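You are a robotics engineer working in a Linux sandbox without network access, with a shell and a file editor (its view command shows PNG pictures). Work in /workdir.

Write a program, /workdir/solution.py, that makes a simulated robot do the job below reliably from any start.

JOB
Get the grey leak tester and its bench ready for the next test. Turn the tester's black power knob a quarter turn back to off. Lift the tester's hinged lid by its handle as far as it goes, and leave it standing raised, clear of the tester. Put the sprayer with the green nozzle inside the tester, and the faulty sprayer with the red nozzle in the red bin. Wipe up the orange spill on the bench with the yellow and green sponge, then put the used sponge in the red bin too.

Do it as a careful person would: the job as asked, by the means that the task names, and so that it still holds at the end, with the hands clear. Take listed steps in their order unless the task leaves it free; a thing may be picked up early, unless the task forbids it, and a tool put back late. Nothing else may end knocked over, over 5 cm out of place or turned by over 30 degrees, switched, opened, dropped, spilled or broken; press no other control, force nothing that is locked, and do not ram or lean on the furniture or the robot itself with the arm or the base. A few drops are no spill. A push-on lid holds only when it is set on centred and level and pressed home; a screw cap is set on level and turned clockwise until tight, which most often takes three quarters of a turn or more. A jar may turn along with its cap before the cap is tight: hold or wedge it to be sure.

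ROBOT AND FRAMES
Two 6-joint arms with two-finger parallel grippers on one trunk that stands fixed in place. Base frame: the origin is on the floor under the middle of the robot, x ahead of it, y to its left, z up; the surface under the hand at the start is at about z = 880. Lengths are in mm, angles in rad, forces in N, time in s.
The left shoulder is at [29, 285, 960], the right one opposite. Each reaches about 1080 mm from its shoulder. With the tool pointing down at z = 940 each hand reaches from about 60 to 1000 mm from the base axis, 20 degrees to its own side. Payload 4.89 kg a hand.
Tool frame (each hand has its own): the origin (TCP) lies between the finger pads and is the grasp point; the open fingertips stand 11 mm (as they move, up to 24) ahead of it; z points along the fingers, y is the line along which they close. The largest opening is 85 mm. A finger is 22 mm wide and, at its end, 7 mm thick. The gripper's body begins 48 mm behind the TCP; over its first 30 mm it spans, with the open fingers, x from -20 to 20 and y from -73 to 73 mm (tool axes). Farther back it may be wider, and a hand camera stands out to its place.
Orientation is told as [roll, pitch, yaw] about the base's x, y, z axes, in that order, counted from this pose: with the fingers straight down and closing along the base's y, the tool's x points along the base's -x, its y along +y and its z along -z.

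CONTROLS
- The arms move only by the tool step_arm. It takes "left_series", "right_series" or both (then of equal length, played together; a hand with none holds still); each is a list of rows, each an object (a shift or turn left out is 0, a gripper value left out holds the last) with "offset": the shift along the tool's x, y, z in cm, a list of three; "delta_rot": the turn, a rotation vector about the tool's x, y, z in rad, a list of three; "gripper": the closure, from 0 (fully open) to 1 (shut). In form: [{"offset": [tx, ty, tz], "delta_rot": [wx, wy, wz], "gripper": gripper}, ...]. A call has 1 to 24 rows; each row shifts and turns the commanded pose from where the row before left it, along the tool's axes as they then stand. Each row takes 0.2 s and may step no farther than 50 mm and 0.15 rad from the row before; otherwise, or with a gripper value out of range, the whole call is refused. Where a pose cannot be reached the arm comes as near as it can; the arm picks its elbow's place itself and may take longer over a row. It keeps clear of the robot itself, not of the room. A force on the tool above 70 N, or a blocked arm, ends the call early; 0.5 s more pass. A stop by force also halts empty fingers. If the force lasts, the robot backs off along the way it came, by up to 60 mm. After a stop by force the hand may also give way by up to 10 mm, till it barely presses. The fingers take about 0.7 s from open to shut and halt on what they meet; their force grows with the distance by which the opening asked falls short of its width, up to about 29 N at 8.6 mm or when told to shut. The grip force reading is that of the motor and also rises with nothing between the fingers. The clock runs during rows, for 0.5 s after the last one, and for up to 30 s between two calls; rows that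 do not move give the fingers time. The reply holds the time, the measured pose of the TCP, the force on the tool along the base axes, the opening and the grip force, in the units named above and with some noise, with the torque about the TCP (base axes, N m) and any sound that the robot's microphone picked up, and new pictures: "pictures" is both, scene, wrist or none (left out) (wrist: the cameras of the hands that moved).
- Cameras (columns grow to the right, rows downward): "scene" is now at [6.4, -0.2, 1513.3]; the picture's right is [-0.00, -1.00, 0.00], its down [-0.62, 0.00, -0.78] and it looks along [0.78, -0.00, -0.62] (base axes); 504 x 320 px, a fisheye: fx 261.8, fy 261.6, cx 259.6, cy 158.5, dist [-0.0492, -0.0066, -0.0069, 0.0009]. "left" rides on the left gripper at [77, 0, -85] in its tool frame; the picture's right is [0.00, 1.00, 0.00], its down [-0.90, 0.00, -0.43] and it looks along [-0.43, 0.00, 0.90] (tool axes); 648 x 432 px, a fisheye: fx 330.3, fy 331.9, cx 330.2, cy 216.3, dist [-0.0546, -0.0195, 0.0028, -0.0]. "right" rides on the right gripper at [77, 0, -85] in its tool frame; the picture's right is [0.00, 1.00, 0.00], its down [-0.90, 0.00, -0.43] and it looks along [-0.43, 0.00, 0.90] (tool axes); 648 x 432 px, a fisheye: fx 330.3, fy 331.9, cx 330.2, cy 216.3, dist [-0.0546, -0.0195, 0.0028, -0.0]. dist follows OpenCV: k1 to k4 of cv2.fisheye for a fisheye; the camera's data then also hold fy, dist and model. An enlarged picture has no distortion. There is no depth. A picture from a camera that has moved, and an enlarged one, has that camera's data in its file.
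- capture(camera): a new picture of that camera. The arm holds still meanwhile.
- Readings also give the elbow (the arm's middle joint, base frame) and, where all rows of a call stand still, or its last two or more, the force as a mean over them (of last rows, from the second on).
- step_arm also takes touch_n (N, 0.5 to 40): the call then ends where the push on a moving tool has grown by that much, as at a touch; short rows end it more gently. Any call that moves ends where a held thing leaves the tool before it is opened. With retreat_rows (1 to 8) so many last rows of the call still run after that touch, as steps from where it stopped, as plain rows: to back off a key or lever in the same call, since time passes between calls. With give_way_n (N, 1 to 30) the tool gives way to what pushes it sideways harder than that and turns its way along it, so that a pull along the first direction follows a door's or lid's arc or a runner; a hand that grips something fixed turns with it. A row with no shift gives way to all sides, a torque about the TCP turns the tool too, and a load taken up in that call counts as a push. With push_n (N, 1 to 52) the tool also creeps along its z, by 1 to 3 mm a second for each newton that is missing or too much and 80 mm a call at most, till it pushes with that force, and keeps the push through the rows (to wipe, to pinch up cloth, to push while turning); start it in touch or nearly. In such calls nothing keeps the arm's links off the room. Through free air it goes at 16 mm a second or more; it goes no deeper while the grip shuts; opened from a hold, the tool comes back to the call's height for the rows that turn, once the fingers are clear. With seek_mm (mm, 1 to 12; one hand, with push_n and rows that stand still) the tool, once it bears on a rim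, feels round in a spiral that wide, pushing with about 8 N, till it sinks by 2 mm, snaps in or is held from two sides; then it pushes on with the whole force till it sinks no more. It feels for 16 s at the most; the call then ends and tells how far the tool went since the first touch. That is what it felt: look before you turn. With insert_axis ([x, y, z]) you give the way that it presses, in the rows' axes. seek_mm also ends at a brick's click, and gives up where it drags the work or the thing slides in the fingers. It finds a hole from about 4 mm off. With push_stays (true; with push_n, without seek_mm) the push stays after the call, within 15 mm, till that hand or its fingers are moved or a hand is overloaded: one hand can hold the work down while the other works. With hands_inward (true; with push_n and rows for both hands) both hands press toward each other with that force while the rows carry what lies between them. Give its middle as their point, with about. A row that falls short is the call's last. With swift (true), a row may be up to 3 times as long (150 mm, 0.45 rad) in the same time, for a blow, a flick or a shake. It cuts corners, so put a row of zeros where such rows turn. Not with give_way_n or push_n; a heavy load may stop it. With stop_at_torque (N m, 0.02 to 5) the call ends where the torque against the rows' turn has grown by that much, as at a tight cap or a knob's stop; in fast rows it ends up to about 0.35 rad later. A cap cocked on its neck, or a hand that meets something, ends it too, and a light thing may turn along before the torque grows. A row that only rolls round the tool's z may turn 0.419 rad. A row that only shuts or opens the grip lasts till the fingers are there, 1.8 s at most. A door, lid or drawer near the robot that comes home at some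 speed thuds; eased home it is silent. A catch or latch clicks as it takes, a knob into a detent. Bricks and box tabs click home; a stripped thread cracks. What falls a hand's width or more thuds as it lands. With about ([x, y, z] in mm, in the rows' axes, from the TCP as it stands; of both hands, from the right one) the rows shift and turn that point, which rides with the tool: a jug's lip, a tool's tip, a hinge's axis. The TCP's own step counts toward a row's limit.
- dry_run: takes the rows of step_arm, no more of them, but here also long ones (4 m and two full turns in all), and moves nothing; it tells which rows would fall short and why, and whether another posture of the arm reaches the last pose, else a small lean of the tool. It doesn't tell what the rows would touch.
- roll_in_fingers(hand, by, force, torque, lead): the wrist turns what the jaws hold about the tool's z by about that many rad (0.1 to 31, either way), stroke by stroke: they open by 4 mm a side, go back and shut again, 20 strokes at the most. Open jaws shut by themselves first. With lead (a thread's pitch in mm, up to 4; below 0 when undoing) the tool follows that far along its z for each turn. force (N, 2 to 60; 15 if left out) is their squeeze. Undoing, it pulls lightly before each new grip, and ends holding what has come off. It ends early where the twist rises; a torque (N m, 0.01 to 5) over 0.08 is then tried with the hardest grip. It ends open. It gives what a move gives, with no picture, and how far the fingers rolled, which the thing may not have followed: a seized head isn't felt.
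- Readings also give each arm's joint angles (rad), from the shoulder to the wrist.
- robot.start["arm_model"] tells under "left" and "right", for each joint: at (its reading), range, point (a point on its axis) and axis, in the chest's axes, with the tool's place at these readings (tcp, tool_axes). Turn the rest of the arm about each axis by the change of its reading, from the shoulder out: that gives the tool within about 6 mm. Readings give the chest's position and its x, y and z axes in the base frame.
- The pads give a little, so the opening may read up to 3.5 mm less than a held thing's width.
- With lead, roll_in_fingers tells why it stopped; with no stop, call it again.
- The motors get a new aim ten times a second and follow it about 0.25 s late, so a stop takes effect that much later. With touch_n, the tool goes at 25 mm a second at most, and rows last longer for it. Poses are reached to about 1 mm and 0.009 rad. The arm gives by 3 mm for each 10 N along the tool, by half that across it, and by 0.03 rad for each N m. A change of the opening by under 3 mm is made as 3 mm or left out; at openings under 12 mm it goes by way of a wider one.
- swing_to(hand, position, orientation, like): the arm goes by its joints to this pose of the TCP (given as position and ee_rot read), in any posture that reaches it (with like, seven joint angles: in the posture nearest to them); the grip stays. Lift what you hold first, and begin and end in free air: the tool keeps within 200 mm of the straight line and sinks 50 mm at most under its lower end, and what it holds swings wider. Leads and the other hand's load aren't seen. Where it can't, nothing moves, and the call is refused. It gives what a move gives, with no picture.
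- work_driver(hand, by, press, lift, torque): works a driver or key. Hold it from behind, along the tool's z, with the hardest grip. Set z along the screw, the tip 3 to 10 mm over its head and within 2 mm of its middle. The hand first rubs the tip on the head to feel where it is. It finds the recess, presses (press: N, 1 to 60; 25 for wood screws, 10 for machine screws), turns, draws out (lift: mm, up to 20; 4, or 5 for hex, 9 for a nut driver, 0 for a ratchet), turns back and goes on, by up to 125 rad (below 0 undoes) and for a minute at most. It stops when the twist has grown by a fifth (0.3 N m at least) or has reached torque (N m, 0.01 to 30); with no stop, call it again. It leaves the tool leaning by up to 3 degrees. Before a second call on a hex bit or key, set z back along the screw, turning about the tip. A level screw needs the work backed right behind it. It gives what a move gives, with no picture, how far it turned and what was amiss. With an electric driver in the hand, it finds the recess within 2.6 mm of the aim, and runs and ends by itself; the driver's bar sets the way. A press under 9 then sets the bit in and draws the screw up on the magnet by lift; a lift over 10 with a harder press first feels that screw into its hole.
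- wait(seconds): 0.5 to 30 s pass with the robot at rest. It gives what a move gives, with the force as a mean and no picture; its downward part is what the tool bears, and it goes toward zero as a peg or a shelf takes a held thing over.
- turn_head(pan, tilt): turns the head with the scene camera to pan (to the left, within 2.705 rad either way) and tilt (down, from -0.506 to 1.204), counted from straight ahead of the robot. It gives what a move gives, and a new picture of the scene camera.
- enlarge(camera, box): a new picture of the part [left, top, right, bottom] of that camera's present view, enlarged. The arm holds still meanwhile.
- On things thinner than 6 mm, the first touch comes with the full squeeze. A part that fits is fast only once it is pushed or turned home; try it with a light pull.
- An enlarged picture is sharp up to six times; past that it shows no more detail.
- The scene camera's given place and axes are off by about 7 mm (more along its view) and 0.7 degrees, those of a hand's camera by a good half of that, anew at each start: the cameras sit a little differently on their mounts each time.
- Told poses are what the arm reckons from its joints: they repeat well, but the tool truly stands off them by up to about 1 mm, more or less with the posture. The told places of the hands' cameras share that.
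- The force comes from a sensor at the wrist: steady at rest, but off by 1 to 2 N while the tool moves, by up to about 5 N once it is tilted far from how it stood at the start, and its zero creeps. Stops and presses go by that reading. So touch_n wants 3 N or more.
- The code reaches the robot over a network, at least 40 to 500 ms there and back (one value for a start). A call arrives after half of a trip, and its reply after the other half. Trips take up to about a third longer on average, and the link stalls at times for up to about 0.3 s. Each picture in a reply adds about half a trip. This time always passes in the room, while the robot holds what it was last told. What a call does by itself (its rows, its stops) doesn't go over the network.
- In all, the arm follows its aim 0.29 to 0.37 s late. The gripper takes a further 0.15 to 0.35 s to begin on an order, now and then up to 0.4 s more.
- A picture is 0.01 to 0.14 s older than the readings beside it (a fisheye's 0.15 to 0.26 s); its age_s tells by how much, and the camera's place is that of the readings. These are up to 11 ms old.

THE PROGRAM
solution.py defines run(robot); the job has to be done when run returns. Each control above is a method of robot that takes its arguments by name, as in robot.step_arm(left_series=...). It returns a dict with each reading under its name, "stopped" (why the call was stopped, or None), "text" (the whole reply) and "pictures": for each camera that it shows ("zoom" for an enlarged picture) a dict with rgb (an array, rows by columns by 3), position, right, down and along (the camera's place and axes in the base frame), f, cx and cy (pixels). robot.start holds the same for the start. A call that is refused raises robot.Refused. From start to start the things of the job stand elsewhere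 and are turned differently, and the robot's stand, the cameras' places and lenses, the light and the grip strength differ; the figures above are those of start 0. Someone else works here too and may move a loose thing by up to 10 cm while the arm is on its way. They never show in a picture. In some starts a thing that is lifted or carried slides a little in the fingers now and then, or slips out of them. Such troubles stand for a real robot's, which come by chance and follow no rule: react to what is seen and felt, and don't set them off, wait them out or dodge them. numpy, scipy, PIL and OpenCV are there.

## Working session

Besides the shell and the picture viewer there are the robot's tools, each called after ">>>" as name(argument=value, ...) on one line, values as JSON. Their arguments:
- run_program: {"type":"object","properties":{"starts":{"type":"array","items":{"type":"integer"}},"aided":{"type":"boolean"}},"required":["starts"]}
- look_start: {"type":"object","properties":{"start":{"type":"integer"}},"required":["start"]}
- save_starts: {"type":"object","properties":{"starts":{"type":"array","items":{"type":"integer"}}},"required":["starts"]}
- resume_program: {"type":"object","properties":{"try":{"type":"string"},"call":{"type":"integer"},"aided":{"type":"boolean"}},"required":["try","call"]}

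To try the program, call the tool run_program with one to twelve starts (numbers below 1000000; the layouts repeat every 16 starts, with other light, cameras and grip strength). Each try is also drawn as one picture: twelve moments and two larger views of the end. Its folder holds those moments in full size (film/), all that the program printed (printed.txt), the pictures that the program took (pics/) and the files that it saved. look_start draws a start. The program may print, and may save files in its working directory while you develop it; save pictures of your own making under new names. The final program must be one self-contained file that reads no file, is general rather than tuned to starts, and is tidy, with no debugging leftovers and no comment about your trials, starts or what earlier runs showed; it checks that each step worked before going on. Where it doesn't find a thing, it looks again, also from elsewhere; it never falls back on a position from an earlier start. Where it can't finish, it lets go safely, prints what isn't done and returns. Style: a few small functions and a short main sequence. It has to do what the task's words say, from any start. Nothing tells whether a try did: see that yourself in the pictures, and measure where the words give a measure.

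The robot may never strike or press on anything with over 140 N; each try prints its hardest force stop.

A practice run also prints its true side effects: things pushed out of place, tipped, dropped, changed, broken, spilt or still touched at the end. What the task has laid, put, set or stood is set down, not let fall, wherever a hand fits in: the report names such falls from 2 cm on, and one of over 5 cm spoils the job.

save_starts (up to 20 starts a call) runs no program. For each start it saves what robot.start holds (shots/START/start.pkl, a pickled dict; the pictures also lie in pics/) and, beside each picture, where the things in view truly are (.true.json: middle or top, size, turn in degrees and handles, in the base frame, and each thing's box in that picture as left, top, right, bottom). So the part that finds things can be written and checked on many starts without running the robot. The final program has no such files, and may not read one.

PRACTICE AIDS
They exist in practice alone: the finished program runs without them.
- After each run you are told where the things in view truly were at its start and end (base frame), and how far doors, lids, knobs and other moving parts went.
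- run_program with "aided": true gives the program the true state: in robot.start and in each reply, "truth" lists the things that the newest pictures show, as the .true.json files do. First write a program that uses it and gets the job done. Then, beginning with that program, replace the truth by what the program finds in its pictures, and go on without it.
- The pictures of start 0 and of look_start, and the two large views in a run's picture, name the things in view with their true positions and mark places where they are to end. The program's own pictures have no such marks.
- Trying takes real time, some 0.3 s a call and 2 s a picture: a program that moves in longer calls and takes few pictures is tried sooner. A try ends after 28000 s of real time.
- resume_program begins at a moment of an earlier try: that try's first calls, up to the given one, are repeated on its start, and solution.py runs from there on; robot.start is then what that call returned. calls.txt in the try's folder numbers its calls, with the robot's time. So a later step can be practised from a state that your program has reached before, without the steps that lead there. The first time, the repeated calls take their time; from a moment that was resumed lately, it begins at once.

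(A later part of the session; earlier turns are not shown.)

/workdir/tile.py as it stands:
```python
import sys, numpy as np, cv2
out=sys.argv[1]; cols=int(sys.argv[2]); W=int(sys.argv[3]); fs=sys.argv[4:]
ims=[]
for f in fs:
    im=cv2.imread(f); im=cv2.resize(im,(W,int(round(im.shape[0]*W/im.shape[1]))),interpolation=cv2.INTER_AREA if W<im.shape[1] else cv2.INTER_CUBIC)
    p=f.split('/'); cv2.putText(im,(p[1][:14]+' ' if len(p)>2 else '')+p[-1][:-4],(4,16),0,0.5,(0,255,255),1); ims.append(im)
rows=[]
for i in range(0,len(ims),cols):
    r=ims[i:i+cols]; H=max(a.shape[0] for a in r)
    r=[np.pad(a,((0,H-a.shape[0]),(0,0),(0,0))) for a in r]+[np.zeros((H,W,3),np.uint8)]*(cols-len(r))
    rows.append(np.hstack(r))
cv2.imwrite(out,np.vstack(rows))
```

>>> run_program(starts=[789916,751597,856894,835743,954704,190545,304450,738739,698596,922597,138438,946487])

```text
start 789916: the program ran to its end; ended at 390 s after 196 calls; force stops 0; side effects: none; picture: runs/047_start789916/film.png
truly, at the start (base frame, mm): tester power switch middle [648.0, 285.0, 944.0], turned to 90.0 degrees (shut 0.0, open 90.0); tester lid middle [805.0, 170.0, 1109.0], turned to -0.0 degrees (shut 0.0, open 100.0); green tipped sprayer middle [496.0, 11.0, 891.0], turned -95.0 degrees; red tipped sprayer middle [439.0, 275.0, 891.0], turned -90.0 degrees; red reject bin top [885.0, -200.0, 883.0], turned -90.0 degrees; sponge middle [765.0, -441.0, 896.0]
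truly, at the end (base frame, mm): tester power switch middle [648.0, 285.0, 944.0], turned to 0.0 degrees (shut 0.0, open 90.0); tester lid middle [941.0, 170.0, 1233.0], turned to 100.0 degrees (shut 0.0, open 100.0); green tipped sprayer middle [833.0, 177.0, 943.0], turned -123.0 degrees; tester chamber top [808.0, 170.0, 932.0], turned -90.0 degrees; red tipped sprayer middle [885.0, -200.0, 894.0], turned 175.0 degrees; red reject bin top [883.0, -200.0, 883.0], turned -90.0 degrees; sponge middle [918.0, -209.0, 904.0]
truly, parts that move: tester power switch turns from 0 (shut) to 90 (open) degrees: 90 at the start, -0 to 90 on the way, 0 at the end; tester lid turns from 0 (shut) to 100 (open) degrees: -0 at the start, -0 to 100 on the way, 100 at the end; sprayer trigger turns from 0 (shut) to 20 (open) degrees: -0 at the start, -0 to -0 on the way, -0 at the end; sprayer trigger turns from 0 (shut) to 20 (open) degrees: -0 at the start, -0 to -0 on the way, -0 at the end; test button slides from 0 (shut) to 4 (open) mm: -0 at the start, -0 to -0 on the way, -0 at the end; top drawer slides from 0 (shut) to 420 (open) mm: 0 at the start, 0 to 0 on the way, 0 at the end; sprayer trigger turns from 0 (shut) to 20 (open) degrees: -0 at the start, -0 to -0 on the way, -0 at the end; middle drawer slides from 0 (shut) to 420 (open) mm: 0 at the start, 0 to 0 on the way, 0 at the end

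start 751597: the program ran to its end; ended at 411 s after 182 calls; force stops 0; side effects: none; picture: runs/047_start751597/film.png
truly, at the start (base frame, mm): tester power switch middle [598.0, 385.0, 944.0], turned to 90.0 degrees (shut 0.0, open 90.0); tester lid middle [755.0, 270.0, 1109.0], turned to -0.0 degrees (shut 0.0, open 100.0); green tipped sprayer middle [446.0, 111.0, 891.0], turned -95.0 degrees; red tipped sprayer middle [389.0, 375.0, 891.0], turned -90.0 degrees; red reject bin top [835.0, -100.0, 883.0], turned -90.0 degrees; sponge middle [686.0, -322.0, 896.0]
truly, at the end (base frame, mm): tester power switch middle [598.0, 385.0, 944.0], turned to -0.0 degrees (shut 0.0, open 90.0); tester lid middle [891.0, 270.0, 1233.0], turned to 100.0 degrees (shut 0.0, open 100.0); green tipped sprayer middle [789.0, 277.0, 943.0], turned -128.0 degrees; tester chamber top [757.0, 270.0, 932.0], turned -90.0 degrees; red tipped sprayer middle [835.0, -101.0, 894.0], turned 174.0 degrees; red reject bin top [834.0, -99.0, 883.0], turned -90.0 degrees; sponge middle [867.0, -110.0, 905.0]
truly, parts that move: tester power switch turns from 0 (shut) to 90 (open) degrees: 90 at the start, -0 to 90 on the way, -0 at the end; tester lid turns from 0 (shut) to 100 (open) degrees: -0 at the start, -0 to 100 on the way, 100 at the end; sprayer trigger turns from 0 (shut) to 20 (open) degrees: -0 at the start, -0 to -0 on the way, -0 at the end; sprayer trigger turns from 0 (shut) to 20 (open) degrees: -0 at the start, -0 to -0 on the way, -0 at the end; test button slides from 0 (shut) to 4 (open) mm: -0 at the start, -0 to -0 on the way, -0 at the end; top drawer slides from 0 (shut) to 420 (open) mm: 0 at the start, 0 to 0 on the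 way, 0 at the end; sprayer trigger turns from 0 (shut) to 20 (open) degrees: -0 at the start, -0 to -0 on the way, -0 at the end; middle drawer slides from 0 (shut) to 420 (open) mm: 0 at the start, 0 to 0 on the way, 0 at the end

start 856894: the program ran to its end; ended at 362 s after 191 calls; force stops 0; side effects: none; picture: runs/047_start856894/film.png
truly, at the start (base frame, mm): tester power switch middle [598.0, 285.0, 944.0], turned to 90.0 degrees (shut 0.0, open 90.0); tester lid middle [755.0, 170.0, 1109.0], turned to -0.0 degrees (shut 0.0, open 100.0); green tipped sprayer middle [446.0, 11.0, 891.0], turned -95.0 degrees; red tipped sprayer middle [389.0, 275.0, 891.0], turned -90.0 degrees; red reject bin top [835.0, -200.0, 883.0], turned -90.0 degrees; sponge middle [642.0, -489.0, 896.0]
truly, at the end (base frame, mm): tester power switch middle [598.0, 285.0, 944.0], turned to 0.0 degrees (shut 0.0, open 90.0); tester lid middle [891.0, 170.0, 1233.0], turned to 100.0 degrees (shut 0.0, open 100.0); green tipped sprayer middle [791.0, 177.0, 943.0], turned -129.0 degrees; tester chamber top [758.0, 170.0, 932.0], turned -90.0 degrees; red tipped sprayer middle [835.0, -200.0, 894.0], turned 173.0 degrees; red reject bin top [833.0, -200.0, 883.0], turned -90.0 degrees; sponge middle [866.0, -207.0, 905.0]
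truly, parts that move: tester power switch turns from 0 (shut) to 90 (open) degrees: 90 at the start, -0 to 90 on the way, 0 at the end; tester lid turns from 0 (shut) to 100 (open) degrees: -0 at the start, -0 to 100 on the way, 100 at the end; sprayer trigger turns from 0 (shut) to 20 (open) degrees: -0 at the start, -0 to -0 on the way, -0 at the end; sprayer trigger turns from 0 (shut) to 20 (open) degrees: -0 at the start, -0 to -0 on the way, -0 at the end; sprayer trigger turns from 0 (shut) to 20 (open) degrees: -0 at the start, -0 to -0 on the way, -0 at the end; test button slides from 0 (shut) to 4 (open) mm: -0 at the start, -0 to -0 on the way, -0 at the end; top drawer slides from 0 (shut) to 420 (open) mm: 0 at the start, 0 to 0 on the way, 0 at the end; middle drawer slides from 0 (shut) to 420 (open) mm: 0 at the start, 0 to 0 on the way, 0 at the end

start 835743: the program ran to its end; ended at 372 s after 182 calls; force stops 0; side effects: none; picture: runs/047_start835743/film.png
truly, at the start (base frame, mm): tester power switch middle [648.0, 335.0, 944.0], turned to 90.0 degrees (shut 0.0, open 90.0); tester lid middle [805.0, 220.0, 1109.0], turned to -0.0 degrees (shut 0.0, open 100.0); green tipped sprayer middle [496.0, 61.0, 891.0], turned -95.0 degrees; red tipped sprayer middle [439.0, 325.0, 891.0], turned -90.0 degrees; red reject bin top [885.0, -150.0, 883.0], turned -90.0 degrees; sponge middle [675.0, -207.0, 896.0]
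truly, at the end (base frame, mm): tester power switch middle [648.0, 335.0, 944.0], turned to 0.0 degrees (shut 0.0, open 90.0); tester lid middle [941.0, 220.0, 1233.0], turned to 100.0 degrees (shut 0.0, open 100.0); green tipped sprayer middle [838.0, 228.0, 943.0], turned -127.0 degrees; tester chamber top [808.0, 220.0, 932.0], turned -90.0 degrees; red tipped sprayer middle [885.0, -150.0, 894.0], turned 172.0 degrees; red reject bin top [882.0, -149.0, 883.0], turned -90.0 degrees; sponge middle [917.0, -157.0, 905.0]
truly, parts that move: tester power switch turns from 0 (shut) to 90 (open) degrees: 90 at the start, -0 to 90 on the way, 0 at the end; tester lid turns from 0 (shut) to 100 (open) degrees: -0 at the start, -0 to 100 on the way, 100 at the end; sprayer trigger turns from 0 (shut) to 20 (open) degrees: -0 at the start, -0 to -0 on the way, -0 at the end; sprayer trigger turns from 0 (shut) to 20 (open) degrees: -0 at the start, -0 to -0 on the way, -0 at the end; test button slides from 0 (shut) to 4 (open) mm: -0 at the start, -0 to -0 on the way, -0 at the end; top drawer slides from 0 (shut) to 420 (open) mm: 0 at the start, 0 to 0 on the way, 0 at the end; sprayer trigger turns from 0 (shut) to 20 (open) degrees: -0 at the start, -0 to -0 on the way, -0 at the end; middle drawer slides from 0 (shut) to 420 (open) mm: 0 at the start, 0 to 0 on the way, 0 at the end

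start 954704: the program ran to its end; ended at 360 s after 181 calls; force stops 0; side effects: none; picture: runs/047_start954704/film.png
truly, at the start (base frame, mm): tester power switch middle [598.0, 335.0, 944.0], turned to 90.0 degrees (shut 0.0, open 90.0); tester lid middle [755.0, 220.0, 1109.0], turned to -0.0 degrees (shut 0.0, open 100.0); green tipped sprayer middle [446.0, 61.0, 891.0], turned -95.0 degrees; red tipped sprayer middle [389.0, 325.0, 891.0], turned -90.0 degrees; red reject bin top [835.0, -150.0, 883.0], turned -90.0 degrees; sponge middle [706.0, -399.0, 896.0]
truly, at the end (base frame, mm): tester power switch middle [598.0, 335.0, 944.0], turned to 0.0 degrees (shut 0.0, open 90.0); tester lid middle [891.0, 220.0, 1233.0], turned to 100.0 degrees (shut 0.0, open 100.0); green tipped sprayer middle [781.0, 227.0, 943.0], turned -122.0 degrees; tester chamber top [758.0, 220.0, 932.0], turned -90.0 degrees; red tipped sprayer middle [835.0, -145.0, 895.0], turned 172.0 degrees; red reject bin top [833.0, -150.0, 883.0], turned -90.0 degrees; sponge middle [867.0, -159.0, 900.0]
truly, parts that move: tester power switch turns from 0 (shut) to 90 (open) degrees: 90 at the start, -0 to 90 on the way, 0 at the end; tester lid turns from 0 (shut) to 100 (open) degrees: -0 at the start, -0 to 100 on the way, 100 at the end; sprayer trigger turns from 0 (shut) to 20 (open) degrees: -0 at the start, -0 to -0 on the way, -0 at the end; sprayer trigger turns from 0 (shut) to 20 (open) degrees: -0 at the start, -0 to -0 on the way, -0 at the end; sprayer trigger turns from 0 (shut) to 20 (open) degrees: -0 at the start, -0 to -0 on the way, -0 at the end; test button slides from 0 (shut) to 4 (open) mm: -0 at the start, -0 to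 -0 on the way, -0 at the end; top drawer slides from 0 (shut) to 420 (open) mm: 0 at the start, 0 to 0 on the way, 0 at the end; middle drawer slides from 0 (shut) to 420 (open) mm: 0 at the start, 0 to 0 on the way, 0 at the end

start 190545: the program ran to its end; ended at 367 s after 183 calls; force stops 0; side effects: none; picture: runs/047_start190545/film.png
truly, at the start (base frame, mm): tester power switch middle [648.0, 385.0, 944.0], turned to 90.0 degrees (shut 0.0, open 90.0); tester lid middle [805.0, 270.0, 1109.0], turned to -0.0 degrees (shut 0.0, open 100.0); green tipped sprayer middle [496.0, 111.0, 891.0], turned -95.0 degrees; red tipped sprayer middle [439.0, 375.0, 891.0], turned -90.0 degrees; red reject bin top [885.0, -100.0, 883.0], turned -90.0 degrees; sponge middle [465.0, -360.0, 896.0]
truly, at the end (base frame, mm): tester power switch middle [648.0, 385.0, 944.0], turned to 0.0 degrees (shut 0.0, open 90.0); tester lid middle [941.0, 270.0, 1233.0], turned to 100.0 degrees (shut 0.0, open 100.0); green tipped sprayer middle [832.0, 276.0, 943.0], turned -123.0 degrees; tester chamber top [808.0, 270.0, 932.0], turned -90.0 degrees; red tipped sprayer middle [884.0, -96.0, 895.0], turned 173.0 degrees; red reject bin top [884.0, -100.0, 883.0], turned -90.0 degrees; sponge middle [919.0, -108.0, 900.0]
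truly, parts that move: tester power switch turns from 0 (shut) to 90 (open) degrees: 90 at the start, -0 to 90 on the way, 0 at the end; tester lid turns from 0 (shut) to 100 (open) degrees: -0 at the start, -0 to 100 on the way, 100 at the end; sprayer trigger turns from 0 (shut) to 20 (open) degrees: -0 at the start, -0 to -0 on the way, -0 at the end; sprayer trigger turns from 0 (shut) to 20 (open) degrees: -0 at the start, -0 to -0 on the way, -0 at the end; test button slides from 0 (shut) to 4 (open) mm: -0 at the start, -0 to -0 on the way, -0 at the end; top drawer slides from 0 (shut) to 420 (open) mm: 0 at the start, 0 to 0 on the way, 0 at the end; sprayer trigger turns from 0 (shut) to 20 (open) degrees: -0 at the start, -0 to -0 on the way, -0 at the end; middle drawer slides from 0 (shut) to 420 (open) mm: 0 at the start, 0 to 0 on the way, 0 at the end

start 304450: the program ran to its end; ended at 382 s after 187 calls; force stops 0; side effects: none; picture: runs/047_start304450/film.png
truly, at the start (base frame, mm): tester power switch middle [498.0, 385.0, 944.0], turned to 90.0 degrees (shut 0.0, open 90.0); tester lid middle [655.0, 270.0, 1109.0], turned to -0.0 degrees (shut 0.0, open 100.0); green tipped sprayer middle [346.0, 111.0, 891.0], turned -95.0 degrees; tester chamber top [658.0, 270.0, 932.0], turned -90.0 degrees; red tipped sprayer middle [289.0, 375.0, 891.0], turned -90.0 degrees; red reject bin top [735.0, -100.0, 883.0], turned -90.0 degrees; sponge middle [504.0, -344.0, 896.0]
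truly, at the end (base frame, mm): tester power switch middle [498.0, 385.0, 944.0], turned to 0.0 degrees (shut 0.0, open 90.0); tester lid middle [791.0, 270.0, 1233.0], turned to 100.0 degrees (shut 0.0, open 100.0); green tipped sprayer middle [683.0, 278.0, 943.0], turned -124.0 degrees; tester chamber top [658.0, 270.0, 932.0], turned -90.0 degrees; red tipped sprayer middle [736.0, -101.0, 894.0], turned 171.0 degrees; red reject bin top [734.0, -100.0, 883.0], turned -90.0 degrees; sponge middle [767.0, -109.0, 905.0]
truly, parts that move: tester power switch turns from 0 (shut) to 90 (open) degrees: 90 at the start, -0 to 90 on the way, 0 at the end; tester lid turns from 0 (shut) to 100 (open) degrees: -0 at the start, -0 to 100 on the way, 100 at the end; test button slides from 0 (shut) to 4 (open) mm: -0 at the start, -0 to -0 on the way, -0 at the end; sprayer trigger turns from 0 (shut) to 20 (open) degrees: -0 at the start, -0 to -0 on the way, -0 at the end; sprayer trigger turns from 0 (shut) to 20 (open) degrees: -0 at the start, -0 to -0 on the way, -0 at the end; sprayer trigger turns from 0 (shut) to 20 (open) degrees: -0 at the start, -0 to -0 on the way, -0 at the end; top drawer slides from 0 (shut) to 420 (open) mm: 0 at the start, 0 to 0 on the way, 0 at the end; middle drawer slides from 0 (shut) to 420 (open) mm: 0 at the start, 0 to 0 on the way, 0 at the end

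start 738739: the program ran to its end; ended at 380 s after 181 calls; force stops 0; side effects: none; picture: runs/047_start738739/film.png
truly, at the start (base frame, mm): tester power switch middle [698.0, 335.0, 944.0], turned to 90.0 degrees (shut 0.0, open 90.0); tester lid middle [855.0, 220.0, 1109.0], turned to -0.0 degrees (shut 0.0, open 100.0); green tipped sprayer middle [546.0, 61.0, 891.0], turned -95.0 degrees; red tipped sprayer middle [489.0, 325.0, 891.0], turned -90.0 degrees; red reject bin top [935.0, -150.0, 883.0], turned -90.0 degrees; sponge middle [720.0, -178.0, 896.0]
truly, at the end (base frame, mm): tester power switch middle [698.0, 335.0, 944.0], turned to 0.0 degrees (shut 0.0, open 90.0); tester lid middle [991.0, 220.0, 1233.0], turned to 100.0 degrees (shut 0.0, open 100.0); green tipped sprayer middle [882.0, 225.0, 943.0], turned -123.0 degrees; tester chamber top [858.0, 220.0, 932.0], turned -90.0 degrees; red tipped sprayer middle [933.0, -146.0, 895.0], turned 175.0 degrees; red reject bin top [934.0, -150.0, 883.0], turned -90.0 degrees; sponge middle [972.0, -156.0, 900.0]
truly, parts that move: tester power switch turns from 0 (shut) to 90 (open) degrees: 90 at the start, -0 to 90 on the way, 0 at the end; tester lid turns from 0 (shut) to 100 (open) degrees: -0 at the start, -0 to 100 on the way, 100 at the end; sprayer trigger turns from 0 (shut) to 20 (open) degrees: -0 at the start, -0 to -0 on the way, -0 at the end; sprayer trigger turns from 0 (shut) to 20 (open) degrees: -0 at the start, -0 to -0 on the way, -0 at the end; test button slides from 0 (shut) to 4 (open) mm: -0 at the start, -0 to -0 on the way, -0 at the end; top drawer slides from 0 (shut) to 420 (open) mm: 0 at the start, 0 to 0 on the way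, 0 at the end; sprayer trigger turns from 0 (shut) to 20 (open) degrees: -0 at the start, -0 to -0 on the way, -0 at the end; middle drawer slides from 0 (shut) to 420 (open) mm: 0 at the start, 0 to 0 on the way, 0 at the end

start 698596: the program ran to its end; ended at 369 s after 184 calls; force stops 0; side effects: none; picture: runs/047_start698596/film.png
truly, at the start (base frame, mm): tester power switch middle [648.0, 335.0, 944.0], turned to 90.0 degrees (shut 0.0, open 90.0); tester lid middle [805.0, 220.0, 1109.0], turned to -0.0 degrees (shut 0.0, open 100.0); green tipped sprayer middle [496.0, 61.0, 891.0], turned -95.0 degrees; red tipped sprayer middle [439.0, 325.0, 891.0], turned -90.0 degrees; red reject bin top [885.0, -150.0, 883.0], turned -90.0 degrees; sponge middle [611.0, -496.0, 896.0]
truly, at the end (base frame, mm): tester power switch middle [648.0, 335.0, 944.0], turned to 0.0 degrees (shut 0.0, open 90.0); tester lid middle [941.0, 220.0, 1233.0], turned to 100.0 degrees (shut 0.0, open 100.0); green tipped sprayer middle [834.0, 226.0, 943.0], turned -124.0 degrees; tester chamber top [808.0, 220.0, 932.0], turned -90.0 degrees; red tipped sprayer middle [885.0, -147.0, 895.0], turned 175.0 degrees; red reject bin top [885.0, -150.0, 883.0], turned -90.0 degrees; sponge middle [920.0, -157.0, 900.0]
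truly, parts that move: tester power switch turns from 0 (shut) to 90 (open) degrees: 90 at the start, -0 to 90 on the way, 0 at the end; tester lid turns from 0 (shut) to 100 (open) degrees: -0 at the start, -0 to 100 on the way, 100 at the end; sprayer trigger turns from 0 (shut) to 20 (open) degrees: -0 at the start, -0 to -0 on the way, -0 at the end; sprayer trigger turns from 0 (shut) to 20 (open) degrees: -0 at the start, -0 to -0 on the way, -0 at the end; test button slides from 0 (shut) to 4 (open) mm: -0 at the start, -0 to -0 on the way, -0 at the end; top drawer slides from 0 (shut) to 420 (open) mm: 0 at the start, 0 to 0 on the way, 0 at the end; sprayer trigger turns from 0 (shut) to 20 (open) degrees: -0 at the start, -0 to -0 on the way, -0 at the end; middle drawer slides from 0 (shut) to 420 (open) mm: 0 at the start, 0 to 0 on the way, 0 at the end

start 922597: the program ran to its end; ended at 403 s after 190 calls; force stops 0; side effects: none; picture: runs/047_start922597/film.png
truly, at the start (base frame, mm): tester power switch middle [598.0, 385.0, 944.0], turned to 90.0 degrees (shut 0.0, open 90.0); tester lid middle [755.0, 270.0, 1109.0], turned to -0.0 degrees (shut 0.0, open 100.0); green tipped sprayer middle [446.0, 111.0, 891.0], turned -95.0 degrees; red tipped sprayer middle [389.0, 375.0, 891.0], turned -90.0 degrees; red reject bin top [835.0, -100.0, 883.0], turned -90.0 degrees; sponge middle [654.0, -51.0, 896.0]
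truly, at the end (base frame, mm): tester power switch middle [598.0, 385.0, 944.0], turned to 0.0 degrees (shut 0.0, open 90.0); tester lid middle [891.0, 270.0, 1233.0], turned to 100.0 degrees (shut 0.0, open 100.0); green tipped sprayer middle [783.0, 278.0, 943.0], turned -123.0 degrees; tester chamber top [758.0, 270.0, 932.0], turned -90.0 degrees; red tipped sprayer middle [836.0, -100.0, 894.0], turned 176.0 degrees; red reject bin top [833.0, -99.0, 883.0], turned -89.0 degrees; sponge middle [865.0, -107.0, 905.0]
truly, parts that move: tester power switch turns from 0 (shut) to 90 (open) degrees: 90 at the start, -0 to 90 on the way, 0 at the end; tester lid turns from 0 (shut) to 100 (open) degrees: -0 at the start, -0 to 100 on the way, 100 at the end; sprayer trigger turns from 0 (shut) to 20 (open) degrees: -0 at the start, -0 to -0 on the way, -0 at the end; sprayer trigger turns from 0 (shut) to 20 (open) degrees: -0 at the start, -0 to -0 on the way, -0 at the end; test button slides from 0 (shut) to 4 (open) mm: -0 at the start, -0 to -0 on the way, -0 at the end; top drawer slides from 0 (shut) to 420 (open) mm: 0 at the start, 0 to 0 on the way, 0 at the end; sprayer trigger turns from 0 (shut) to 20 (open) degrees: -0 at the start, -0 to -0 on the way, -0 at the end; middle drawer slides from 0 (shut) to 420 (open) mm: 0 at the start, 0 to 0 on the way, 0 at the end

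start 138438: the program ran to its end; ended at 355 s after 181 calls; force stops 0; side effects: none; picture: runs/047_start138438/film.png
truly, at the start (base frame, mm): tester power switch middle [598.0, 335.0, 944.0], turned to 90.0 degrees (shut 0.0, open 90.0); tester lid middle [755.0, 220.0, 1109.0], turned to -0.0 degrees (shut 0.0, open 100.0); green tipped sprayer middle [446.0, 61.0, 891.0], turned -95.0 degrees; red tipped sprayer middle [389.0, 325.0, 891.0], turned -90.0 degrees; red reject bin top [835.0, -150.0, 883.0], turned -90.0 degrees; sponge middle [505.0, -357.0, 896.0]
truly, at the end (base frame, mm): tester power switch middle [598.0, 335.0, 944.0], turned to 0.0 degrees (shut 0.0, open 90.0); tester lid middle [891.0, 220.0, 1233.0], turned to 100.0 degrees (shut 0.0, open 100.0); green tipped sprayer middle [784.0, 228.0, 943.0], turned -125.0 degrees; tester chamber top [758.0, 220.0, 932.0], turned -90.0 degrees; red tipped sprayer middle [835.0, -152.0, 894.0], turned 173.0 degrees; red reject bin top [833.0, -150.0, 883.0], turned -90.0 degrees; sponge middle [866.0, -156.0, 906.0]
truly, parts that move: tester power switch turns from 0 (shut) to 90 (open) degrees: 90 at the start, -0 to 90 on the way, 0 at the end; tester lid turns from 0 (shut) to 100 (open) degrees: -0 at the start, -0 to 100 on the way, 100 at the end; sprayer trigger turns from 0 (shut) to 20 (open) degrees: -0 at the start, -0 to -0 on the way, -0 at the end; sprayer trigger turns from 0 (shut) to 20 (open) degrees: -0 at the start, -0 to -0 on the way, -0 at the end; sprayer trigger turns from 0 (shut) to 20 (open) degrees: -0 at the start, -0 to -0 on the way, -0 at the end; test button slides from 0 (shut) to 4 (open) mm: -0 at the start, -0 to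 -0 on the way, -0 at the end; top drawer slides from 0 (shut) to 420 (open) mm: 0 at the start, 0 to 0 on the way, 0 at the end; middle drawer slides from 0 (shut) to 420 (open) mm: 0 at the start, 0 to 0 on the way, 0 at the end

start 946487: the program ran to its end; ended at 394 s after 182 calls; force stops 0; side effects: none; picture: runs/047_start946487/film.png
truly, at the start (base frame, mm): tester power switch middle [648.0, 335.0, 944.0], turned to 90.0 degrees (shut 0.0, open 90.0); tester lid middle [805.0, 220.0, 1109.0], turned to -0.0 degrees (shut 0.0, open 100.0); green tipped sprayer middle [496.0, 61.0, 891.0], turned -95.0 degrees; red tipped sprayer middle [439.0, 325.0, 891.0], turned -90.0 degrees; red reject bin top [885.0, -150.0, 883.0], turned -90.0 degrees; sponge middle [592.0, -443.0, 896.0]
truly, at the end (base frame, mm): tester power switch middle [648.0, 335.0, 944.0], turned to 0.0 degrees (shut 0.0, open 90.0); tester lid middle [941.0, 220.0, 1233.0], turned to 100.0 degrees (shut 0.0, open 100.0); green tipped sprayer middle [839.0, 227.0, 943.0], turned -128.0 degrees; tester chamber top [808.0, 220.0, 932.0], turned -90.0 degrees; red tipped sprayer middle [883.0, -148.0, 895.0], turned 175.0 degrees; red reject bin top [885.0, -150.0, 883.0], turned -90.0 degrees; sponge middle [918.0, -158.0, 900.0]
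truly, parts that move: tester power switch turns from 0 (shut) to 90 (open) degrees: 90 at the start, -0 to 90 on the way, 0 at the end; tester lid turns from 0 (shut) to 100 (open) degrees: -0 at the start, -0 to 100 on the way, 100 at the end; sprayer trigger turns from 0 (shut) to 20 (open) degrees: -0 at the start, -0 to -0 on the way, -0 at the end; sprayer trigger turns from 0 (shut) to 20 (open) degrees: -0 at the start, -0 to -0 on the way, -0 at the end; test button slides from 0 (shut) to 4 (open) mm: -0 at the start, -0 to -0 on the way, -0 at the end; top drawer slides from 0 (shut) to 420 (open) mm: 0 at the start, 0 to 0 on the way, 0 at the end; sprayer trigger turns from 0 (shut) to 20 (open) degrees: -0 at the start, -0 to -0 on the way, -0 at the end; middle drawer slides from 0 (shut) to 420 (open) mm: 0 at the start, 0 to 0 on the way, 0 at the end
```

```bash
cd /workdir && cmp solution.py runs/047_start789916/solution.py && echo same-file; for d in runs/047_*; do echo "$d printed: [$(cat $d/printed.txt)] slips: $(grep -c -i 'left the tool' $d/calls.txt)"; done; python tile.py v/e1.png 4 480 $(for d in runs/047_*; do ls $d/film/11_*; done); python tile.py v/e2.png 6 300 $(for d in runs/047_*; do ls $d/pics/*zoom.png | tail -1; done); head -5 runs/047_start789916/calls.txt | cut -c1-250
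```

```text
same-file
runs/047_start138438 printed: [] slips: 0
runs/047_start190545 printed: [] slips: 0
runs/047_start304450 printed: [] slips: 0
runs/047_start698596 printed: [] slips: 0
runs/047_start738739 printed: [] slips: 0
runs/047_start751597 printed: [] slips: 0
runs/047_start789916 printed: [] slips: 0
runs/047_start835743 printed: [] slips: 0
runs/047_start856894 printed: [] slips: 0
runs/047_start922597 printed: [] slips: 0
runs/047_start946487 printed: [] slips: 0
runs/047_start954704 printed: [] slips: 0
1 1.1 s wait
2 1.3 s capture
3 2.6 s wait
4 2.8 s capture
5 5.9 s step_arm
```

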